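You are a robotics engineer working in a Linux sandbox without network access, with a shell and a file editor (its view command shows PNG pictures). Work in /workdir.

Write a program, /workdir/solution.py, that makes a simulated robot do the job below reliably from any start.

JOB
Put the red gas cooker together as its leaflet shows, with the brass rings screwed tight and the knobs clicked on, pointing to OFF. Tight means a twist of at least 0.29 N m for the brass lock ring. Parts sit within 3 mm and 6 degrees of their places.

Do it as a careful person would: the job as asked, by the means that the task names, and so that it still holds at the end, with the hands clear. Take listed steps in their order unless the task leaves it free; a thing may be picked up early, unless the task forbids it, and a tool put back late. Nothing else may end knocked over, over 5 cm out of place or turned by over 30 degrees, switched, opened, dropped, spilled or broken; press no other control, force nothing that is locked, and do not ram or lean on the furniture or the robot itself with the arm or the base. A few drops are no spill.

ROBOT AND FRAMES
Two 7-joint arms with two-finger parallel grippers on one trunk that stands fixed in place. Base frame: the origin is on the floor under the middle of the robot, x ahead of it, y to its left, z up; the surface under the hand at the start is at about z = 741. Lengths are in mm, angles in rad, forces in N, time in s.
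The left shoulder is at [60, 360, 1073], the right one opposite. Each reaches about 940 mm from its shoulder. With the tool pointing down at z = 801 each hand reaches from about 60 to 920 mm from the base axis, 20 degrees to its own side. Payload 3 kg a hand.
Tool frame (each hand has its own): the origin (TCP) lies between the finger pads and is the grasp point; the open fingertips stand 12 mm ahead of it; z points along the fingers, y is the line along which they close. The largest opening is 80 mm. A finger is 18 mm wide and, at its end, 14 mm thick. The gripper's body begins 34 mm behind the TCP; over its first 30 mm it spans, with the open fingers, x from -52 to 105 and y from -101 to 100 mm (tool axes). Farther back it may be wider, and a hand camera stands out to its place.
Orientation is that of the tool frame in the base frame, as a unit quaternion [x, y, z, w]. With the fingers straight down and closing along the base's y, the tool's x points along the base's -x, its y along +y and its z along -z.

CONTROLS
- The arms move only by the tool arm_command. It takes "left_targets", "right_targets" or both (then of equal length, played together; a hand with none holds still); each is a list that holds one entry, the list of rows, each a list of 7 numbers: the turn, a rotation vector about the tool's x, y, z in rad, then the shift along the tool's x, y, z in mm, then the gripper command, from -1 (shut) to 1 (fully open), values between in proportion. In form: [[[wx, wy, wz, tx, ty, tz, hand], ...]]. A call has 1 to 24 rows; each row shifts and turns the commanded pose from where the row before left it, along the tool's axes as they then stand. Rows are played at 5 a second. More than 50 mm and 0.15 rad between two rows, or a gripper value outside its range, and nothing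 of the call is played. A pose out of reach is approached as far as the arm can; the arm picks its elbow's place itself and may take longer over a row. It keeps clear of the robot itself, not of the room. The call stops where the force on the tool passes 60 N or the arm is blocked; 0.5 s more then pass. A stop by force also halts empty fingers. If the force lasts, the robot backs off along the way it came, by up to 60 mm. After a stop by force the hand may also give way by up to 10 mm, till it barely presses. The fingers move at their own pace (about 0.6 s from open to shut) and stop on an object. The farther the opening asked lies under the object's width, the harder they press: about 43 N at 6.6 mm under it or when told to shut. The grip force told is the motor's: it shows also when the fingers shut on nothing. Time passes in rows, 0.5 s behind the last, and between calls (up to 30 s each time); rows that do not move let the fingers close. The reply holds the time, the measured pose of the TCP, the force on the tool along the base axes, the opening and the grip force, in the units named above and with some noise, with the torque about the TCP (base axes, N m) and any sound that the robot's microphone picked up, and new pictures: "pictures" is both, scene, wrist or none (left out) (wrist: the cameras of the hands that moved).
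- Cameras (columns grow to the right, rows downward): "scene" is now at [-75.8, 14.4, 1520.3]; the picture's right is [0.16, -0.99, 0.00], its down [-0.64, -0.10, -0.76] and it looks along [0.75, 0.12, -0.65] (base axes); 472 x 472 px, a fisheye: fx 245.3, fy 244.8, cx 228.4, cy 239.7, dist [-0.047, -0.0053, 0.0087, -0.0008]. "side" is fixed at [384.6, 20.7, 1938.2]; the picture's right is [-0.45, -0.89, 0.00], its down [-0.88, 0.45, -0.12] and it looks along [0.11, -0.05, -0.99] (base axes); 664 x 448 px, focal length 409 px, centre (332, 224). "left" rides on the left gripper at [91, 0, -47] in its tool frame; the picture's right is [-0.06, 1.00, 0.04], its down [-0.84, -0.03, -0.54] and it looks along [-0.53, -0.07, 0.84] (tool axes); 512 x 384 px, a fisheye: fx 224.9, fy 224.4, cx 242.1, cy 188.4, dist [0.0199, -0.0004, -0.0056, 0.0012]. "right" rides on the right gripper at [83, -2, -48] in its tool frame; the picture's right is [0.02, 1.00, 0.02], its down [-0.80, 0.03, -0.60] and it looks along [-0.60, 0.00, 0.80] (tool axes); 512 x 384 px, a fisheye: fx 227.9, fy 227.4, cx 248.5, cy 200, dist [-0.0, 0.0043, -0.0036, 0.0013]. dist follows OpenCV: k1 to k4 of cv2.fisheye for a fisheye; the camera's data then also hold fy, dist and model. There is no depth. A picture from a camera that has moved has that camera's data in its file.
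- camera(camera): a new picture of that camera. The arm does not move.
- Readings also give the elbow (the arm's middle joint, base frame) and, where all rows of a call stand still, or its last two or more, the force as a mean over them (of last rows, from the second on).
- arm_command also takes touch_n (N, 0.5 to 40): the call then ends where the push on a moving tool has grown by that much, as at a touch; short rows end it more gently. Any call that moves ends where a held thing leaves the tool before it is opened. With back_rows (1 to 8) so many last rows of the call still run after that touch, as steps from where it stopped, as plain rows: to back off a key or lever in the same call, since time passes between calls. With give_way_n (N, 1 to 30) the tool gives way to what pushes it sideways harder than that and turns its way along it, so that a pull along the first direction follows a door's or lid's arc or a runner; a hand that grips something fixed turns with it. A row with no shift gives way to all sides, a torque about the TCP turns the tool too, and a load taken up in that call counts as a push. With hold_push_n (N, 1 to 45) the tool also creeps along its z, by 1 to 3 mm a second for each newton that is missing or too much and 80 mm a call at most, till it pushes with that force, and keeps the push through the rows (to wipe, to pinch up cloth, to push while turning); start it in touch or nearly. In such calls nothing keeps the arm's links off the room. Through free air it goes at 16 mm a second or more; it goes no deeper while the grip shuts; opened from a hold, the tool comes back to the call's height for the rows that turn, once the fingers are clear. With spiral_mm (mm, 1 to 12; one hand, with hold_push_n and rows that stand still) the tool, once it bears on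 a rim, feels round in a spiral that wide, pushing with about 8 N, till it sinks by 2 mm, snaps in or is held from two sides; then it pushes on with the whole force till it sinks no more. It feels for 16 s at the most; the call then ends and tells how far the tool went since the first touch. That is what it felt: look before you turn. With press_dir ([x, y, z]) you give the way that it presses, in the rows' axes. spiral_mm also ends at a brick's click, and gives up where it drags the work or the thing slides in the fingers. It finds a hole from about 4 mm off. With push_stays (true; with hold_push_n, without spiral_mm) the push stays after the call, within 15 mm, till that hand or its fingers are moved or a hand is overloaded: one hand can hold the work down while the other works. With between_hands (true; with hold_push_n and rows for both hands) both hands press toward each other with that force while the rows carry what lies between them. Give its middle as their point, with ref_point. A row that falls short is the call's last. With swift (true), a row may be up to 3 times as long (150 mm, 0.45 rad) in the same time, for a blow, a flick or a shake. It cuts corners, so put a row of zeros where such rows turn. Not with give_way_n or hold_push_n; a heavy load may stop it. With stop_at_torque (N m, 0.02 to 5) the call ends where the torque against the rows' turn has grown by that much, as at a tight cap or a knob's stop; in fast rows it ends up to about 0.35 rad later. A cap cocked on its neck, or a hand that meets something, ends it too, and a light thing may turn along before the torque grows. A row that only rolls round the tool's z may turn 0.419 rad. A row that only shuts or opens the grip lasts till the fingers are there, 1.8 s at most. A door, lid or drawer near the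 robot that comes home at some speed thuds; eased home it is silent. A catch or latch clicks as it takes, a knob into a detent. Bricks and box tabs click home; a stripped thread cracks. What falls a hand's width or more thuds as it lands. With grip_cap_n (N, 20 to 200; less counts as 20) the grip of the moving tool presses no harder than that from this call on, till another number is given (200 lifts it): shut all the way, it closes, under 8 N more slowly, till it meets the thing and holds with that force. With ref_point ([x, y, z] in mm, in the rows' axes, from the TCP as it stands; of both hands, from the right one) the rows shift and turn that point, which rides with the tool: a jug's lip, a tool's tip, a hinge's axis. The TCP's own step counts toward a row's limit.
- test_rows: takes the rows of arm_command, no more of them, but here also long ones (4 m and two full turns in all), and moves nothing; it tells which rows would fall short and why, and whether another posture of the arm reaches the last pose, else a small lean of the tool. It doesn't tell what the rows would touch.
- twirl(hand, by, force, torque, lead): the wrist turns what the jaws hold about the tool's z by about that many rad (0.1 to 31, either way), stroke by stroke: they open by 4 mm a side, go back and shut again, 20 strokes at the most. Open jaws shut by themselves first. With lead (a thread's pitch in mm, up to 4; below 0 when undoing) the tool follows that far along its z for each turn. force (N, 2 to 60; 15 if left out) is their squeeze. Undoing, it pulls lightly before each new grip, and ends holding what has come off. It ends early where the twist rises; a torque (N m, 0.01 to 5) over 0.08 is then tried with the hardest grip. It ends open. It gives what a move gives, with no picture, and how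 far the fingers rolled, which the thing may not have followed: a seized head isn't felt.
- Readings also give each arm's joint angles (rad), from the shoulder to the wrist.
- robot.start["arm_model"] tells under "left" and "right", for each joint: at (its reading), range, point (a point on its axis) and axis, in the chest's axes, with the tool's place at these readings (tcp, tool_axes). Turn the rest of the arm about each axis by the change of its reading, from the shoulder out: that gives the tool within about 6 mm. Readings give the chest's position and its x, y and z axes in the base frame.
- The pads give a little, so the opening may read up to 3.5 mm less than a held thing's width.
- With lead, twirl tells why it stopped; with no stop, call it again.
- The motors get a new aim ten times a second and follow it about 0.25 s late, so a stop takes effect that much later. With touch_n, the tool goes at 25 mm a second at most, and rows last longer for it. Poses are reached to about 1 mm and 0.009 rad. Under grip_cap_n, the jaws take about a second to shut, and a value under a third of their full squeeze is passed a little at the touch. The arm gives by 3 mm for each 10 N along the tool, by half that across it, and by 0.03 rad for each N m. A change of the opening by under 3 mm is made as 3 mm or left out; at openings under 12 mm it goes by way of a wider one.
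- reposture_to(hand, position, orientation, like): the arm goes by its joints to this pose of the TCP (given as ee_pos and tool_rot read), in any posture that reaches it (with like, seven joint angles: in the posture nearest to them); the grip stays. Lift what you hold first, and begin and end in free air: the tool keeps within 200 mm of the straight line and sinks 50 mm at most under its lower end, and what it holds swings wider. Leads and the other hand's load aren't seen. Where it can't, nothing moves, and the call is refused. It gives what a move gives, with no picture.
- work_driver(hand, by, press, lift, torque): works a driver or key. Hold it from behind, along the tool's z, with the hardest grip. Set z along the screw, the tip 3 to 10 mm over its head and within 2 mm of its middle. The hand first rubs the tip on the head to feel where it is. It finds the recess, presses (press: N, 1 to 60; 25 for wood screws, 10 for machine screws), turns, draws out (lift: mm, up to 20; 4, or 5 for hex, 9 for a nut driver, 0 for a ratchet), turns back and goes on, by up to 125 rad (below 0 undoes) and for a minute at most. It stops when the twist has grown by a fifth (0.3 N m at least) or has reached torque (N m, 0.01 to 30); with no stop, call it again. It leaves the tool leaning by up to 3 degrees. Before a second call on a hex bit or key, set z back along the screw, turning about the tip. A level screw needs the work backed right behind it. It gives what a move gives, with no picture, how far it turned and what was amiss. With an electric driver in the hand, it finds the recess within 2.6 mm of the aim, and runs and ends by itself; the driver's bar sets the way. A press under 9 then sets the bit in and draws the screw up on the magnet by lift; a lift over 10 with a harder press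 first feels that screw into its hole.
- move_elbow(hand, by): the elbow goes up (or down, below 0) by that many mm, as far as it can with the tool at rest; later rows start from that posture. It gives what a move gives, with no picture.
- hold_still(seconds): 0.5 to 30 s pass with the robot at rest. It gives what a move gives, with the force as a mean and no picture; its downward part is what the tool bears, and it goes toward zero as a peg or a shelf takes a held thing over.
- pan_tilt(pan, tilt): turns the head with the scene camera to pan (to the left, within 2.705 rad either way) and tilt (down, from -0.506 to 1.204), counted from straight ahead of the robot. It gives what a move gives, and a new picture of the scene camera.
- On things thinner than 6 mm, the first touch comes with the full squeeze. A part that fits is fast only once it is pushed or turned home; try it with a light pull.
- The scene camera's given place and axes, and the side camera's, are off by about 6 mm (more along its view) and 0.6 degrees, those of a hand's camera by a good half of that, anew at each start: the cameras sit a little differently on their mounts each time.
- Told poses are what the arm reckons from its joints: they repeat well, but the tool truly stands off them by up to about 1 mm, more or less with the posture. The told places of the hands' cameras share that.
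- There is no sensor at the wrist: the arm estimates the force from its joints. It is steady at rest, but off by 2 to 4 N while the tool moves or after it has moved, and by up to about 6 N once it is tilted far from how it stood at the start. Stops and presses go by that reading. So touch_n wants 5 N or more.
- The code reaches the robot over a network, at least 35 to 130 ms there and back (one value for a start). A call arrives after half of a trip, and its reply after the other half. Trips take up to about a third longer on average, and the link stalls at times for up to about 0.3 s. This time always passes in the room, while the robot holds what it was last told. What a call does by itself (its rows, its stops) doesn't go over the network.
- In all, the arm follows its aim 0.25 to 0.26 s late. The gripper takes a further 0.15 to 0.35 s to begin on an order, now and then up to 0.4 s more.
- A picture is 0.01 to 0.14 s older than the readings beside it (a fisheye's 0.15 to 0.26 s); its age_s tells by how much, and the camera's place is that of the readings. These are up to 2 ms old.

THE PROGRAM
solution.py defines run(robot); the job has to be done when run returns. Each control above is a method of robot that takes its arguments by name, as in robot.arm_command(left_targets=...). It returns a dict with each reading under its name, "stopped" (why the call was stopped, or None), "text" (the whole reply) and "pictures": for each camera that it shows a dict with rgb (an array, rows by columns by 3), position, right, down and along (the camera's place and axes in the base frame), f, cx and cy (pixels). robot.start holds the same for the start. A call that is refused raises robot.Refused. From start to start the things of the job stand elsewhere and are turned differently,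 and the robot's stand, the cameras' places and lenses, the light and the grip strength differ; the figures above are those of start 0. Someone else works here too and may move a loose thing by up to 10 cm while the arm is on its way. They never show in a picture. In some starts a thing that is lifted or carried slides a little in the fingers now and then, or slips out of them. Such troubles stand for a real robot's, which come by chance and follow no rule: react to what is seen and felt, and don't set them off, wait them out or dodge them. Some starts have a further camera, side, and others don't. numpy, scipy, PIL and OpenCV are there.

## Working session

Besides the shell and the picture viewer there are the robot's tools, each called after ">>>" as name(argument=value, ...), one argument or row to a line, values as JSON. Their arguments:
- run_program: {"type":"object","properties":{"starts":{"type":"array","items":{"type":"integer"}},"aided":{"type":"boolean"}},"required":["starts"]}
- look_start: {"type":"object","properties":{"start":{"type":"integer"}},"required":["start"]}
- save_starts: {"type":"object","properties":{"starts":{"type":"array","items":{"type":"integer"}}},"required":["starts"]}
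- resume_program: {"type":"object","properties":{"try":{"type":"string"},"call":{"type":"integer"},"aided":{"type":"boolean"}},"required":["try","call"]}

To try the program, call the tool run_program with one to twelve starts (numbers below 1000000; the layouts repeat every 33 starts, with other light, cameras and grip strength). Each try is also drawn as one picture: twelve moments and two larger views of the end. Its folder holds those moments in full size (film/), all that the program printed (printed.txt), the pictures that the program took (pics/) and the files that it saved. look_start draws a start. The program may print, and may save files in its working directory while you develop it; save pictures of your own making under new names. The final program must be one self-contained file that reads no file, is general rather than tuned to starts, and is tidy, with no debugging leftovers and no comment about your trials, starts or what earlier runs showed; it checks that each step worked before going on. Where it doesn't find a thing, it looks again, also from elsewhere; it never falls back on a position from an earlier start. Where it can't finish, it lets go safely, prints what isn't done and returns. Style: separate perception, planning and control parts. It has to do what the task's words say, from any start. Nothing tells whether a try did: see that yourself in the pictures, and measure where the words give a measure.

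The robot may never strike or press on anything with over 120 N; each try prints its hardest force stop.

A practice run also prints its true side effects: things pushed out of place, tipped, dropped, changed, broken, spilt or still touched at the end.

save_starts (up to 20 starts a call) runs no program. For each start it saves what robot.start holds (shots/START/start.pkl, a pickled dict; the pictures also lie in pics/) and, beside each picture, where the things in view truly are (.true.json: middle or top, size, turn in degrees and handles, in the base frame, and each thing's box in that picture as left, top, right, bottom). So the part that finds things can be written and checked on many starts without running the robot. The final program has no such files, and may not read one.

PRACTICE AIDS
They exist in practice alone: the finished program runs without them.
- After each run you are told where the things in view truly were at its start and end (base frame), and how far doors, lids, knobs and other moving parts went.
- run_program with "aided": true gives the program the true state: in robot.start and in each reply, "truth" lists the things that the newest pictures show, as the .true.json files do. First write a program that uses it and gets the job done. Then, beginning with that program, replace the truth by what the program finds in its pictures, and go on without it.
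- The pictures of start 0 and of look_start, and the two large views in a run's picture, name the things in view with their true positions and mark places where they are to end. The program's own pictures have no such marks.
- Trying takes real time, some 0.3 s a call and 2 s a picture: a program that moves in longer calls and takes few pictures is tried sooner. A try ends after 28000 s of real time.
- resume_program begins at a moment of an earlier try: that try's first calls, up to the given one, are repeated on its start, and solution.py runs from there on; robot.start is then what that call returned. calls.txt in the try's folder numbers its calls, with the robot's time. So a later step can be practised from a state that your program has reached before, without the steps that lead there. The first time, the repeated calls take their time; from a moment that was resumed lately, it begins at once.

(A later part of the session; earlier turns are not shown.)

```bash
cd /workdir && cat src/c_perception.py
```

```text
# ======================================================================================================
# Perception
# ======================================================================================================


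CLEAR_MATCH, GOOD_MATCH, FAIR_MATCH, POOR_MATCH = 0.58, 0.5, 0.45, 0.4


@dataclass
class Shot:
    """A picture of a hand camera, with the state of that hand."""
    side: str
    picture: dict
    tool: np.ndarray
    opening: float


class View:
    """A shot, made ready for measuring. mount is the correction of the camera's told place."""

    def __init__(self, shot, mount=None):
        self.shot = shot
        self.lens = picture = shot.picture
        told = np.eye(4)
        told[:3, :3] = Rotation.from_matrix(np.c_[picture["right"], picture["down"], picture["along"]]).as_matrix()
        told[:3, 3] = picture["position"]
        self.from_base = (np.eye(4) if mount is None else mount) @ np.linalg.inv(told)
        self.position = np.linalg.inv(self.from_base)[:3, 3]
        self.image = cv2.GaussianBlur(np.asarray(picture["rgb"], np.float32), (0, 0), 0.7)
        self.edges = edge_field(self.image)
        lit = cv2.medianBlur(np.asarray(picture["rgb"], np.uint8).max(2), 5) > 12
        self.clear = np.zeros(lit.shape, np.uint8)
        if lit.any():
            cv2.fillConvexPoly(self.clear, cv2.convexHull(cv2.findNonZero(lit.astype(np.uint8))), 1)
        self.clear = cv2.erode(self.clear, np.ones((9, 9)), borderValue=0)
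        blocks = hand_blocks(shot.opening)
        for points in (np.r_[blocks[0], blocks[2]], np.r_[blocks[1], blocks[3]]):
            self.hide(apply(shot.tool, points), 14 if mount is None else 2)
        for y in range(-100, 100, 20):
            self.hide(apply(shot.tool, block((-20, y, -90), (24, y + 20, -36), 50)), 14 if mount is None else 2)

    def hide(self, points, margin=2):
        """Leaves out the pixels that a body covers."""
        hull = cv2.convexHull(np.round(self.project(points)).astype(np.int32))
        cv2.fillConvexPoly(self.clear, hull, 0)
        cv2.polylines(self.clear, [hull], True, 0, 2 * margin)

    def coarse(self, width, known):
        """The view with wider edges, but without the fine ones and those along a known outline."""
        view = copy.copy(self)
        view.edges = edge_field(cv2.GaussianBlur(self.image, (0, 0), width), 1.5)
        pixels, _, facing, _ = self.trace(known, self.from_base)
        for pixel in pixels[facing].round().astype(int).tolist():
            cv2.circle(view.edges, pixel, 3, (0, 0), -1)
        return view

    def pixels(self, points):
        """Where points of the camera's frame show."""
        lens = self.lens
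        off_axis = np.maximum(np.hypot(points[..., 0], points[..., 1]), 1e-9)
        angle = np.arctan2(off_axis, points[..., 2])
        if lens.get("model") == "fisheye":
            bent = angle * np.polyval([*lens["dist"][::-1], 1], np.minimum(angle, 1.6) ** 2)
        else:
            bent = np.tan(np.minimum(angle, 1.4))
        focal = [lens["f"], lens.get("fy", lens["f"])]
        return points[..., :2] * (bent / off_axis)[..., None] * focal + [lens["cx"], lens["cy"]]

    def project(self, points):
        return self.pixels(apply(self.from_base, points))

    def trace(self, outline, frames):
        """An outline's pixels, their normals, which of them face the camera and which are in clear view."""
        turn = np.swapaxes(frames[..., :3, :3], -1, -2)
        points = apply(frames, outline[:, 0])
        pixels = self.pixels(points)
        normals = unit(self.pixels(points + 0.1 * outline[:, 1] @ turn) - pixels)[..., ::-1] * [1, -1]
        facing = np.all([np.einsum("...i,...i", outline[:, i] @ turn, points) < 0 for i in (2, 3)], 0)
        return pixels, normals, facing, facing & (sample(self.clear, pixels, cv2.INTER_NEAREST) > 0)

    def match(self, outline, frames):
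        """How well an outline lies on the picture's edges at each frame (up to 1), and how much of it shows."""
        pixels, normals, facing, shown = self.trace(outline, self.from_base @ frames)
        edges = sample(self.edges, pixels)
        nx, ny = normals[..., 0], normals[..., 1]
        agreement = ((edges[..., 0] * (nx * nx - ny * ny) + edges[..., 1] * 2 * nx * ny) * shown).sum(-1)
        count, whole = shown.sum(-1), np.maximum(facing.sum(-1), 1)
        return agreement / np.maximum(count, 0.2 * whole), count / whole

    def worth(self, outline, frame):
        return self.match(outline, frame)[1] ** 2 * self.nearness(frame[:3, 3])

    def nearness(self, points):
        """A weight that favours points seen from near by and from above."""
        sight = self.position - points
        return (100 * sight[..., 2] / (sight ** 2).sum(-1)) ** 2

    def edge_offsets(self, pixels, normals, reach):
        """How far along its normal the strongest edge near each pixel lies, and whether there is one."""
        steps = np.arange(-reach - 0.5, reach + 0.51, 0.25)
        profile = sample(self.image, pixels[:, None] + steps[:, None] * normals[:, None], cv2.INTER_CUBIC)
        slope = np.linalg.norm(profile[:, 4:] - profile[:, :-4], axis=2)
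        before, at, after = slope[:, :-2], slope[:, 1:-1], slope[:, 2:]
        steps = steps[3:-3]
        peaks = np.where((at >= before) & (at > after) & (at > 4), at / (1 + 2 * (steps / reach) ** 2), 0)
        best = np.arange(len(pixels)), peaks.argmax(1)
        bend = np.minimum(before[best] - 2 * at[best] + after[best], -1e-6)
        return steps[best[1]] + 0.125 * (before[best] - after[best]) / bend, peaks[best] > 0


def edge_field(image, coarseness=1):
    """For each pixel, the direction across its edge as a doubled angle, of length 0 (no edge) to 1."""
    dx, dy = (cv2.Sobel(image, cv2.CV_32F, *order, scale=1 / 8) for order in ((1, 0), (0, 1)))
    mean = np.full((1, 3), 1 / 3)
    xx, xy, yy = (cv2.GaussianBlur(cv2.transform(p, mean), (0, 0), 0.6) for p in (dx * dx, dx * dy, dy * dy))
    faint = coarseness * (1.2 + 0.018 * cv2.GaussianBlur(cv2.transform(image, mean), (0, 0), 2))
    return np.dstack([xx - yy, 2 * xy]) / (xx + yy + faint ** 2)[..., None]


def sample(image, pixels, method=cv2.INTER_LINEAR):
    rows = pixels.reshape(-1, pixels.shape[-2], 2).astype(np.float32)
    return cv2.remap(image, rows, None, method).reshape(pixels.shape[:-1] + image.shape[2:])


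def fit_outline(outline, views, frames_of, guess, spread, reaches, start=None):
    """Adjusts numbers x, known as guess +- spread, till the outline lies on the edges of all the views.

    frames_of(x) gives the outline's frame in each camera's axes; reaches are the search widths in pixels.
    """
    x = np.array(guess if start is None else start, float)
    spread = np.asarray(spread, float)
    for reach in reaches:
        frames = frames_of(x)
        changes = np.array([(frames_of(x + step) - frames) / 1e-3 for step in np.diag(1e-3 * spread)])
        slopes, gaps = [], []
        for i, view in enumerate(views):
            pixels, normals, _, shown = view.trace(outline, frames[i])
            offsets, found = view.edge_offsets(pixels, normals, reach)
            points = apply(frames[i], outline[:, 0])
            pull = np.stack([((view.pixels(points + step) - pixels) * normals).sum(1) / 0.01
                             for step in 0.01 * np.eye(3)], 1)
            slopes.append((apply(changes[:, i], outline[:, 0]) * pull).sum(2).T[shown & found])
            gaps.append(offsets[shown & found])
        slopes, gaps = np.concatenate(slopes), np.concatenate(gaps)
        step = np.zeros(len(x))
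        for _ in range(4):
            weighted = slopes.T / (1 + ((gaps - slopes @ step) / (0.3 * reach)) ** 2)
            step = np.linalg.solve(weighted @ slopes + np.eye(len(x)), weighted @ gaps - (x - guess) / spread)
        x += step * spread
    return x


def match_all(outline, views, frames):
    """The match of an outline over several views; near and steep views count most."""
    total, weights = 0, 1e-9
    for view in views:
        quality, shown = view.match(outline, frames)
        weight = shown ** 2 * view.nearness(frames[..., :3, 3])
        total, weights = total + weight * quality, weights + weight
    return total / weights


def match_whole(outline, view, frames):
    """The match of an outline in one view, where what does not show counts as a miss."""
    return np.prod(view.match(outline, frames), 0)


def match_many(outline, views, frames, measure=match_all):
    sparse = outline[::min(1 + len(outline) // 150, 3)]
    return np.concatenate([measure(sparse, views, frames[i:i + 500]) for i in range(0, len(frames), 500)])


def evidence(outline, views, frame):
    """By how many points an outline lies better on the edges than a chance fit would."""
    return sum((view.match(outline, frame)[0] - GOOD_MATCH) * view.trace(outline, view.from_base @ frame)[2].sum()
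               for view in views)


def track(outline, views, frame, offsets, spread):
    """Finds an outline near a frame: tries the offsets, then fits. Gives the frame and its match."""
    quality = match_many(outline, views, frame @ motion(offsets))
    cameras = np.array([view.from_base for view in views])
    x = fit_outline(outline, views, lambda x: cameras @ frame @ motion(x), np.zeros(6), spread,
                    (3, 2.5, 2, 1.5, 1.5), offsets[quality.argmax()])
    frame = frame @ motion(x)
    return frame, float(match_all(outline, views, frame))


class Plan:
    """A grid over the table, for looking at it from above."""
    STEP = 2.5
    POINTS = np.stack(np.meshgrid(np.arange(200, 1100, STEP), np.arange(-760, 760, STEP), indexing="ij"), -1)

    @classmethod
    def of(cls, view, z):
        """The view as if all of it lay at height z, and how much it is worth at each point."""
        points = np.dstack([cls.POINTS, np.full(cls.POINTS.shape[:2], z)])
        pixels = view.project(points)
        worth = view.nearness(points) * (unit(view.position - points)[..., 2] > 0.5)
        return sample(view.image, pixels), (worth * sample(view.clear, pixels, cv2.INTER_NEAREST)).astype(np.float32)


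def spot_cooker(views, z, sizes, marks):
    """The rough frame and size of the cooker, from the red oblong at height z and the marks on it, or None."""
    votes, total = 0, 1e-6
    for view in views:
        image, worth = Plan.of(view, z)
        red, green, blue = np.moveaxis(image, 2, 0)
        votes, total = votes + worth * ((red > 1.8 * green + 8) & (red > 1.2 * blue)), total + worth
    around = Plan.POINTS[:201, :201] - Plan.POINTS[100, 100]
    trials = []
    for size, yaw in lattice(sizes, span(87, 3)):
        beyond = (np.abs(around @ upright([0, 0, 0], yaw)[:2, :2]) - size * COOKER_HALF).max(-1)
        oblong = np.clip(0.5 - beyond / Plan.STEP, 0, 1)
        fit = cv2.filter2D(votes / total, -1, oblong) - 0.55 * oblong.sum()
        trials.append((fit.max(), upright([*Plan.POINTS.reshape(-1, 2)[fit.argmax()], z], yaw), size))
    _, frame, size = max(trials, key=lambda trial: trial[0])
    outline = sized(marks, size)
    offsets = lattice(span(27, 3), span(18, 3), span(14, 7), [0], [0], span(4.5, 1.5))
    for view in sorted(views, key=lambda view: -view.worth(outline, frame))[:3]:
        found, quality = track(outline, [view], frame, offsets, [20, 20, 20, 0.3, 0.3, 4])
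        if quality > FAIR_MATCH:
            return upright([*found[:2, 3], z], yaw_of(found)), size
    return None


def calibrate(views, frame, size):
    """Fits the cooker's frame and size and both cameras' mounts to views of the bare cooker."""
    def scaled(k):
        return np.diag([k, k, k, 1])

    def placed(x, shifts):
        return motion(np.c_[shifts, 0 * shifts]) @ upright(x[:3], x[3]) @ scaled(x[4])

    def mounts_of(x):
        return dict(zip(SIDES, motion(x[5:17].reshape(2, 6))))

    def frames_of(x):
        mounts = mounts_of(x)
        return np.array([mounts[v.shot.side] @ v.from_base for v in views]) @ placed(x, x[17:].reshape(-1, 3))

    views = [view for view in views if unit(view.position - frame[:3, 3])[2] > 0.55
             and view.match(COOKER_OUTLINE, frame)[1] > 0.5]
    shifts = lattice(span(15, 2.5), span(15, 2.5), span(18, 6))
    trials = []
    for yaw in yaw_of(frame) + span(1, 1):
        x = np.r_[frame[:3, 3], yaw, size]
        quality = np.array([view.match(COOKER_OUTLINE[::3], placed(x, shifts))[0] for view in views])
        trials.append((quality.max(1).mean(), np.r_[x, np.zeros(12), shifts[quality.argmax(1)].ravel()]))
    start = max(trials, key=lambda trial: trial[0])[1]
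    spread = [30, 30, 0.3, 5, 0.1] + [3, 3, 5, 0.4, 0.4, 0.4] * 2 + [0.3] * 3 * len(views)
    x = fit_outline(COOKER_OUTLINE, views, frames_of, np.r_[start[:17], 0 * start[17:]], spread,
                    (3, 3, 2.5, 2, 2, 1.5, 1.5, 1.5), start)
    quality = [view.match(COOKER_OUTLINE, np.linalg.inv(view.from_base) @ seen)[0]
               for view, seen in zip(views, frames_of(x))]
    return upright(x[:3], x[3]), x[4], mounts_of(x), float(np.median(quality))


def rim_maps(views, table, size, kinds):
    """For each kind of part, how well its circles show at each point of the plan."""
    maps = {}
    for height, group in itertools.groupby(sorted(kinds, key=lambda kind: kind.rims), lambda kind: kind.rims[0]):
        edges, total = 0, 1e-4
        for view in views:
            image, worth = Plan.of(view, table + size * height)
            worth = cv2.erode(worth, np.ones((3, 3)))[..., None]
            edges, total = edges + worth * edge_field(image, 2), total + worth
        for kind in group:
            reach = int(size * kind.radius / Plan.STEP) + 4
            rows, columns = Plan.STEP * np.mgrid[-reach:reach + 1, -reach:reach + 1]
            rim = sum(np.exp(-((np.hypot(rows, columns) - size * radius) / 2) ** 2) for radius in kind.rims[1:])
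            doubled = 2 * np.arctan2(rows, columns)
            maps[kind] = sum(cv2.filter2D((edges / total)[..., i], -1, rim * wave(doubled) / rim.sum())
                             for i, wave in enumerate((np.cos, np.sin)))
    return maps


def has_colour(views, kind, size, frame):
    """Whether what lies at this frame has the kind's colour, judged against what is round it."""
    body = np.concatenate([circle(share * kind.radius, kind.rims[0])[:, 0] for share in (0.8, 0.9)])
    ground = np.concatenate([circle(kind.radius + gap, 0)[:, 0] for gap in (12, 20)])
    tones, weights = [], []
    for view in views:
        own, around = (np.median(sample(view.image, view.project(apply(frame, size * points))), 0)
                       for points in (body, ground))
        tones.append(np.log((np.r_[own, own.max()] + 6) / (np.r_[around, around.max()] + 6)))
        weights.append(view.worth(sized(kind.outline, size), frame) + 1e-12)
    red, green, blue, light = np.average(tones, 0, np.sqrt(weights))
    seen = "brass" if (red + green) / 2 - blue > 0.26 else "black" if light < -0.48 else "steel"
    return kind.colour in (seen, "any")
< truncated lines 291-390 >
...let = None
        self.clutter = np.zeros(Plan.POINTS.shape[:2], bool)
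        self.off_limits = ~self.on_cooker(Plan.POINTS, 400)
        self.random = np.random.default_rng(0)

    def view(self, shot):
        return View(shot, self.mounts[shot.side])

    def outline(self, kind):
        return sized(kind.outline, self.size)

    def missing(self):
        return Counter(kind for kind, _ in PLACES) - Counter(part.kind for part in self.parts)

    def loose(self, kind):
        return [part for part in self.parts if part.kind is kind and part.state == "loose"]

    def open_sides(self, kind):
        filled = [(part.kind, part.side) for part in self.parts]
        return [side for side in SIDES if (kind, side) in PLACES and (kind, side) not in filled]

    def middle(self, part):
        return apply(part.frame, [self.size * part.kind.height / 2 * UP])[0]

    def waist(self, part):
        """The middle of a part's round side."""
        return apply(part.frame, [self.size * part.kind.barrel / 2 * UP])[0]

    def clash(self, part, other):
        """Whether a part would fill the same room as another one."""
        x, y, z = apply(np.linalg.inv(other.frame), [self.waist(part)])[0] / self.size
        if part.kind.barrel and other.kind.barrel:
            return np.hypot(x, y) < other.kind.radius and -9 < z < other.kind.barrel
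        return part.kind is other.kind and np.linalg.norm([x, y, z]) < 9

    def forget(self, part):
        self.parts.remove(part)
        self.last_seen[part.kind] = self.middle(part)
        self.searched[part.kind] = []

    def doubt(self, part):
        """Forgets a part that does not lie as it seemed to; it will be sought from close by."""
        self.forget(part)
        self.doubted.add(part.kind)

    def seat(self, kind, side):
        """The frame that a part is to end in."""
        place = (SPINDLES if kind is KNOB else BURNERS)[side]
        seat = self.cooker @ upright(self.size * np.r_[place, kind.seat], 45 if kind is STAND else 0)
        for part in self.parts:
            if kind.family == "cover" and part.kind.family == "spreader" and part.side == side:
                seat[:2, 3] += 0.7 * (part.frame[:2, 3] - seat[:2, 3])
        return seat

    def on_cooker(self, points, margin=0.0):
        local = (points[..., :2] - self.cooker[:2, 3]) @ self.cooker[:2, :2]
        return (np.abs(local) < self.size * COOKER_HALF + margin).all(-1)

    def taken(self, points, margin):
        """Whether points lie on the cooker or a known part, or within a margin of one."""
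        taken = self.on_cooker(points, margin)
        for part in self.parts:
            distances = np.linalg.norm(points[..., :2] - self.middle(part)[:2], axis=-1)
            taken |= distances < self.size * part.kind.radius + margin
        return taken

    def take_stock(self, views):
        """Forgets the loose parts that have gone from their places, then looks for all that are missing."""
        views = [self.view(view.shot) for view in views]
        for view in views:
            view.hide(apply(self.cooker, self.size * COOKER_RIM[:, 0]))
        for part in [part for part in self.parts if part.state == "loose"]:
            outline = self.outline(part.kind)
            good = [view for view in views if view.worth(outline, part.frame) > 0.03]
            if good and match_all(outline, good, part.frame) < 0.3 or part.askew():
                self.forget(part)
        sought, self.doubted, found = [kind for kind in self.missing() if kind not in self.doubted], set(), []
        for kind, strength in rim_maps(views, self.table, self.size, sought).items():
            peaks = (strength == cv2.dilate(strength, np.ones((9, 9)))) & (strength > 0.25)
            peaks &= ~self.taken(Plan.POINTS, 0.7 * self.size * kind.radius) & ~self.off_limits
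            frames = (upright([*point, self.table]) for point in Plan.POINTS[peaks][np.argsort(-strength[peaks])][:60])
            for frame in itertools.islice((f for f in frames if has_colour(views, kind, self.size, f)), 7):
                found.append((kind, *locate(views, kind, self.size, frame, 3)))
        for kind, frame, quality in sorted(found, key=lambda entry: -entry[2]):
            if (quality > CLEAR_MATCH - kind.faintness and self.missing()[kind]
                    and not self.taken(frame[:3, 3], 0.7 * self.size * kind.radius)):
                self.parts.append(Part(kind, frame))

    def map_surroundings(self, views):
        """Notes the leaflet, and where the table is not bare: other things, and the table's edges."""
        self.leaflet = find_leaflet(views, self.cooker, self.table)
        edges, total = 0, 1e-4
        for view in views:
            image, worth = Plan.of(view, self.table + 6)
            edges, total = edges + worth * np.linalg.norm(edge_field(image, 2), axis=2), total + worth
        busy = ((edges > 0.45 * total) & ~self.taken(Plan.POINTS, 16)).astype(np.uint8)
        busy = cv2.morphologyEx(busy, cv2.MORPH_OPEN, np.ones((2, 2)))
        self.clutter = cv2.dilate(cv2.morphologyEx(busy, cv2.MORPH_CLOSE, np.ones((9, 9))), np.ones((3, 3))) > 0
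        if not self.missing() and not self.last_seen:
            self.off_limits |= cv2.dilate(self.clutter.astype(np.uint8), np.ones((5, 5))) > 0

    def unexplained(self, views):
        """How many edges show at each point of the plan, beside those of the known parts and the cooker's sides."""
        edges, total = 0, 1e-3
        box = apply(self.cooker, self.size * block([*-COOKER_HALF - 3, -COOKER_HEIGHT], [*COOKER_HALF + 3, 0], 999))
        for view in (self.view(view.shot) for view in views):
            for part in self.parts:
                if part.kind is not BOWL:
                    self.hide_part(view, part.kind, part.frame)
            for z, where in ((self.cooker[2, 3], self.on_cooker(Plan.POINTS, -8)), (self.table, ~self.off_limits)):
                image, worth = Plan.of(view, z + 10)
                worth = where * cv2.erode(worth, np.ones((3, 3)))
                edges, total = edges + worth * np.linalg.norm(edge_field(image, 2), axis=2), total + worth
                view.hide(box)
        return edges / total

    def suspects(self, views, kind):
        """Groups of spots on which a missing part may lie, the likeliest group first."""
        def distances(point):
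            return np.linalg.norm(Plan.POINTS - point[:2], axis=-1)

        edges = cv2.GaussianBlur(self.unexplained(views), (0, 0), 2)
        edges = np.where(self.on_cooker(Plan.POINTS, 12), edges, 8 * (edges - 0.28))
        edges = np.maximum(edges, 0.3 * (self.on_cooker(Plan.POINTS, 1.3 * kind.radius) | self.taken(Plan.POINTS, 5)))
        odds = cv2.GaussianBlur(edges, (0, 0), min(0.6 * kind.radius, 20) / Plan.STEP) ** 2
        odds /= 1 + (distances(self.last_seen.get(kind, apply(self.cooker, [[-220, 0, 0]])[0])) / 60) ** 2
        for near in self.searched[kind]:
            odds[near] *= 0.3
        for _ in range(5):
            near = distances(Plan.POINTS.reshape(-1, 2)[odds.argmax()]) < 50 + kind.radius
            count = 8000 if kind.barrel else 30000
            points = self.random.choice(Plan.POINTS[near], count, p=odds[near] / odds[near].sum())
            ground = np.where(self.on_cooker(points), self.cooker[2, 3], self.table)
            yield np.c_[points, ground + self.taken(points, 0) * self.random.uniform(-1, 6.5, count).clip(0) ** 2]
            self.searched[kind].append(near)
            odds[near] *= 0.05

    def identify(self, shots, kind, spots):
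        """Looks for a missing part that may lie any way up on one of the spots, and tells whether it is there."""
        views = [self.view(shot) for shot in shots]
        known = np.concatenate([moved(sized(np.r_[COOKER_OUTLINE, COOKER_RIM], self.size), self.cooker)]
                               + [moved(self.outline(part.kind), part.frame) for part in self.parts])
        outline, found = sized(all_round(kind), self.size), []
        frames = [search_any_way_up(views, known, kind, self.size, spots, tilts, self.random) for tilts in kind.tilts]
        frames += [self.frame_at_seat(shots, kind, side) for side in self.open_sides(kind)]
        for part in [Part(kind, frame) for frame in frames if frame is not None]:
            quality = np.mean([match_whole(outline, view, part.frame) for view in views]) - 0.1 * (kind is BOWL)
            is_new = not any(self.clash(part, other) for other in self.parts)
            coloured = any(has_colour([view], kind, self.size, part.frame) for view in views)
            if quality > GOOD_MATCH and is_new and coloured:
                found.append(part)
        if found:
            self.settle(max(found, key=lambda part: evidence(outline, views, part.frame)), views)
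        return bool(found)

    def settle(self, part, views):
        """Adds a part that was found any way up: as fitted if it lies on its seat, and level if it nearly is."""
        kind = part.kind
        if kind is RING and tilt_of(part.frame) > 90:
            part.frame = part.frame @ flipped(RING, self.size)
        if not part.askew():
            place = part.frame[:3, 3]
            z = min((self.table, self.cooker[2, 3]), key=lambda z: abs(z - place[2]))
            level = upright([*place[:2], z if abs(z - place[2]) < 2.5 else place[2]], yaw_of(part.frame))
            part.frame = locate(views, kind, self.size, level, 2)[0]
        for side in self.open_sides(kind):
            miss = part.frame[:3, 3] - self.seat(kind, side)[:3, 3]
            on_thread = kind is RING and np.hypot(*miss[:2]) < 4 and miss[2] < self.size * THREAD_LENGTH
            if on_thread or self.sits_well(kind, side, part.frame):
                part.state, part.side = "fitted", side
        self.parts.append(part)

    def hide_part(self, view, kind, frame):
        for piece in solids(kind):
            view.hide(apply(frame, self.size * piece))

    def move_cooker(self, frame):
        for part in self.parts:
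            if part.state != "held" and self.on_cooker(part.frame[:3, 3]):
                part.frame = frame @ np.linalg.inv(self.cooker) @ part.frame
        self.cooker = frame

    def update_cooker(self, shot, held=None):
        """Measures anew where the cooker stands; held is the kind and frame of a part that blocks the view.

        A held stand hides most of the cooker's marks, so then the bowls serve as marks too.
        """
        view, outline = self.view(shot), sized(COOKER_OUTLINE, self.size)
        for part in self.parts:
            if part.state == "loose" or part.state == "fitted" and part.kind not in (BOWL, RING):
                self.hide_part(view, part.kind, part.frame)
        if held:
            self.hide_part(view, *held)
        searches = [(5, 1.5), (15, 4.5)]
        if held and held[0] is STAND:
            bowls = [moved(BOWL.outline, upright([*burner, 0])) for burner in BURNERS.values()]
            outline, searches = np.r_[outline, sized(np.concatenate(bowls), self.size)], [(5, 0)]
        for shift, yaw in searches:
            offsets = lattice(span(shift, 2.2), span(shift, 2.2), [0], [0], [0], span(yaw, 1.15))
            frame, quality = track(outline, [view], self.cooker, offsets, [100, 100, 0.3, 0.01, 0.01, 0.05 + 20 * yaw])
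            if quality > FAIR_MATCH:
                self.move_cooker(frame)
                return True
        return False

    def find_cooker(self, views):
        """Finds the cooker in the views of a survey, wherever it has got to."""
        def measured():
            best = sorted(views, key=lambda view: -view.worth(SOCKET_OUTLINE, self.cooker))[:2]
            return any(self.update_cooker(view.shot) for view in best)

        if not measured():
            spotted = spot_cooker(views, self.cooker[2, 3], [self.size], SOCKET_OUTLINE)
            if spotted:
                self.move_cooker(spotted[0])
                measured()

    def update_part(self, shot, part):
        """Measures a loose part from close by, and which way up it is. False if it is no longer there."""
        views, kind = [self.view(shot)], part.kind
        outline = sized(all_round(kind), self.size)
        if part.askew():
            frame, quality = follow(outline, views, part.frame, 4.5)
        else:
            frame, quality = locate(views, kind, self.size, part.frame, 7)
            if kind.family in ("spreader", "cover"):
                over = follow(outline, views, frame @ motion([0, 0, self.size * kind.height, 180, 0, 0]), 7.5)
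                if evidence(outline, views, over[0]) > max(evidence(outline, views, frame), 0):
                    frame, quality = over
        is_there = quality > FAIR_MATCH - max(kind.faintness, 0.1 * part.askew())
        if is_there:
            part.frame = frame
        return is_there

    def held_frame(self, shot, kind, expected):
        """Where a part sits in the hand, as a frame in the tool's axes; None if it does not show."""
        in_tool, view = moved(self.outline(kind), expected), self.view(shot)
        best = None
        for slide, swing in ((1, 2), (10, 2 if kind.barrel else 12)):
            tip = 0 if kind.barrel else swing
            offsets = lattice([0], [0], -np.arange(-1, slide + 1), span(tip, 2), span(swing, 2), [0])
            offsets[:, :3] = offsets[:, :3] @ expected[:3, :3].T
            spread = [1 + slide / 4, 0.3 + tip, slide, 0.3 + tip, swing, 0.3 + min(tip, 3)]
            frame, quality = track(in_tool, [view], shot.tool, offsets, spread)
            if quality > (best[1] + 0.1 if best else POOR_MATCH):
                best = np.linalg.inv(shot.tool) @ frame @ expected, quality
            if quality > 0.7:
                break
        return best[0] if best else None

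    def sits_well(self, kind, side, frame):
        miss = np.linalg.inv(self.seat(kind, side)) @ frame
        turn = abs(wrap(yaw_of(miss), kind.period)) if kind.period else 0
        return np.hypot(*miss[:2, 3]) < 3.2 and abs(miss[2, 3]) < 3 and max(tilt_of(miss), turn) < 6

    def frame_at_seat(self, shots, kind, side):
        """The frame of a part on or near its seat; None if it shows in none of the shots (glare may blind one)."""
        outline, views, seat = self.outline(kind), [self.view(shot) for shot in shots], self.seat(kind, side)
        best, best_quality = None, -1
        for shift, tilt in ((2, 0), (10, 16)):
            shifts, tilts = span(shift, 1 + shift / 10), span(tilt, 8)
            offsets = lattice(shifts, shifts, np.linspace(0, 4 + tilt / 2, 4), tilts, tilts, [0])
            spread = [5, 5, 5, 2 + tilt / 3, 2 + tilt / 3, 10 if kind.period else 0.01]
            frame, quality = track(outline, views, seat, offsets, spread)
            if quality > best_quality + 0.08:
                best, best_quality = frame, quality
            if quality > 0.7:
                break
        return best if any(match_whole(outline, view, best) > POOR_MATCH for view in views) else None
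```

```bash
cd /workdir && sed -n 288,395p src/c_perception.py
```

```text
    red, green, blue, light = np.average(tones, 0, np.sqrt(weights))
    seen = "brass" if (red + green) / 2 - blue > 0.26 else "black" if light < -0.48 else "steel"
    return kind.colour in (seen, "any")


def pointer_yaw(views, size, frame):
    """The turn, from this frame, at which a knob's white pointer stands out most."""
    yaws = np.arange(0.0, 360, 3)
    spots = size * np.array([[x, y, KNOB.height] for y in (0, -4, 4) for x in (5, 8, 11, 13)])
    lanes = apply(turned(frame, yaws), spots)
    contrast = 0
    for view in views:
        light = np.sqrt(sample(view.image, view.project(lanes)).min(-1)).reshape(-1, 3, 4)
        weight = view.worth(sized(KNOB.outline, size), frame)
        contrast = contrast + weight * (light[:, 0] - light[:, 1:].max(1)).mean(1)
    return yaws[np.argmax(contrast)]


def locate(views, kind, size, frame, reach):
    """Finds an upright part within reach of a frame, turned any way. Gives its frame and its match."""
    outline = sized(kind.outline, size)
    shifts = span(reach, 1.5 if kind.radius < 40 else 2)
    spread = [10, 10, 0.3, 0.01, 0.01, 100 if kind.period else 0.01]
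    if kind is KNOB:
        offsets = lattice(shifts, shifts, *[[0]] * 4)
        frame, _ = track(sized(KNOB_SKIRT, size), views, frame, offsets, spread[:5] + [0.01])
        frame = frame @ upright([0, 0, 0], pointer_yaw(views, size, frame))
        return track(outline, views, frame, np.zeros((1, 6)), spread)
    yaws = span(kind.period / 2, 3) if kind.period else [0]
    return track(outline, views, frame, lattice(shifts, shifts, [0], [0], [0], yaws), spread)


def follow(outline, views, frame, reach):
    """Finds an outline that has only shifted sideways from a frame. Gives its frame and its match."""
    place, shifts = upright(frame[:3, 3]), span(reach, 1.5)
    lie = np.linalg.inv(place) @ frame
    place, quality = track(moved(outline, lie), views, place, lattice(shifts, shifts, *[[0]] * 4), [3, 3] + [0.01] * 4)
    return place @ lie, quality


def search_any_way_up(views, known, kind, size, spots, tilts, random):
    """The frame that best fits a part that lies on one of the spots, sought from within a range of tilts."""
    def lowest(frames):
        return apply(frames @ foot, corners(kind, size)[::3])[..., 2].min(1)

    def judge(stage, frames):
        astray = outside(lowest(frames), spots[:, 2].min(), spots[:, 2].max()) + outside(tilt_of(frames), *tilts) / 2
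        return np.mean([match_many(outline, view, frames, match_whole) for view in stage], 0) - 0.01 * astray

    foot = upright([0, 0, -size * kind.height / 2])
    outline = moved(sized(all_round(kind), size), foot)
    angles = random.uniform([0, tilts[0] - 8, 0], [360, tilts[1] + 8, 360], spots.shape)
    frames = motion(np.c_[0 * spots, Rotation.from_euler("ZYZ", angles, True).as_rotvec(degrees=True)])
    frames[:, :3, 3] = spots - np.outer(lowest(frames), UP)
    coarse = [view.coarse(1 + kind.radius / 40, known) for view in views]
    quality = judge(coarse, frames)
    for kept, step in ((400, 3.5), (250, 3), (150, 2.4), (80, 1.8), (40, 1.4), (20, 1), (8, 0.6)):
        jitter = step * np.r_[1, 1, 1.5, [90 / kind.radius] * 3] * random.normal(0, 1, (kept, 10 + 400 // kept, 6))
        jitter[:, 0] = 0
        trials = frames[np.argsort(-quality)[:kept], None] @ motion(jitter)
        quality = judge(coarse if step > 1.5 else views, trials.reshape(-1, 4, 4)).reshape(kept, -1)
        frames, quality = trials[np.arange(kept), quality.argmax(1)], quality.max(1)
    frame = frames[quality.argmax()]
    if kind is STAND:
        shifts = span(4, 2)
        frames = frame @ motion(lattice(shifts, shifts, span(10, 2.5), [0], [0], span(kind.period / 2, 2.5)))
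        frame = frames[judge(views, frames).argmax()]
    return track(outline, views, frame, np.zeros((1, 6)), [3, 3, 3, 6, 6, 6])[0] @ foot


def find_leaflet(views, cooker, table):
    """The frame and size of the leaflet; if it does not show clearly, a larger one in its stead."""
    behind = cooker @ upright([125, 0, table - cooker[2, 3]])
    views = sorted(views, key=lambda view: -view.worth(LEAFLET_OUTLINE, behind))[:4]
    offsets = lattice(span(30, 5), span(80, 4), [0], [0], [0], span(7.5, 2.5))
    trials = [(*track(sized(LEAFLET_OUTLINE, size), views, behind, offsets, [50, 50, 0.1, 0.01, 0.01, 10]), size)
              for size in 1 + span(0.075, 0.025)]
    frame, quality, size = max(trials, key=lambda trial: trial[1])
    return (frame, size) if quality > FAIR_MATCH else (behind @ upright([-20, 0, 0]), 1.25)


@dataclass(eq=False)
class Part:
    kind: Kind
    frame: np.ndarray
    state: str = "loose"                          # loose, held or fitted
    side: str = ""                                # the burner that it is fitted to

    def askew(self):
        return tilt_of(self.frame) > 5


class Scene:
    """What is known of the things on the table, and the ways to bring that up to date."""

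    def __init__(self, cooker, size, mounts):
        self.cooker, self.size, self.mounts = cooker, size, mounts
        self.table = cooker[2, 3] - size * COOKER_HEIGHT
        self.parts = []
        self.last_seen = {}
        self.searched = defaultdict(list)         # for each kind, the regions in which it was sought in vain
        self.doubted = set()
        self.leaflet = None
        self.clutter = np.zeros(Plan.POINTS.shape[:2], bool)
        self.off_limits = ~self.on_cooker(Plan.POINTS, 400)
        self.random = np.random.default_rng(0)

    def view(self, shot):
```

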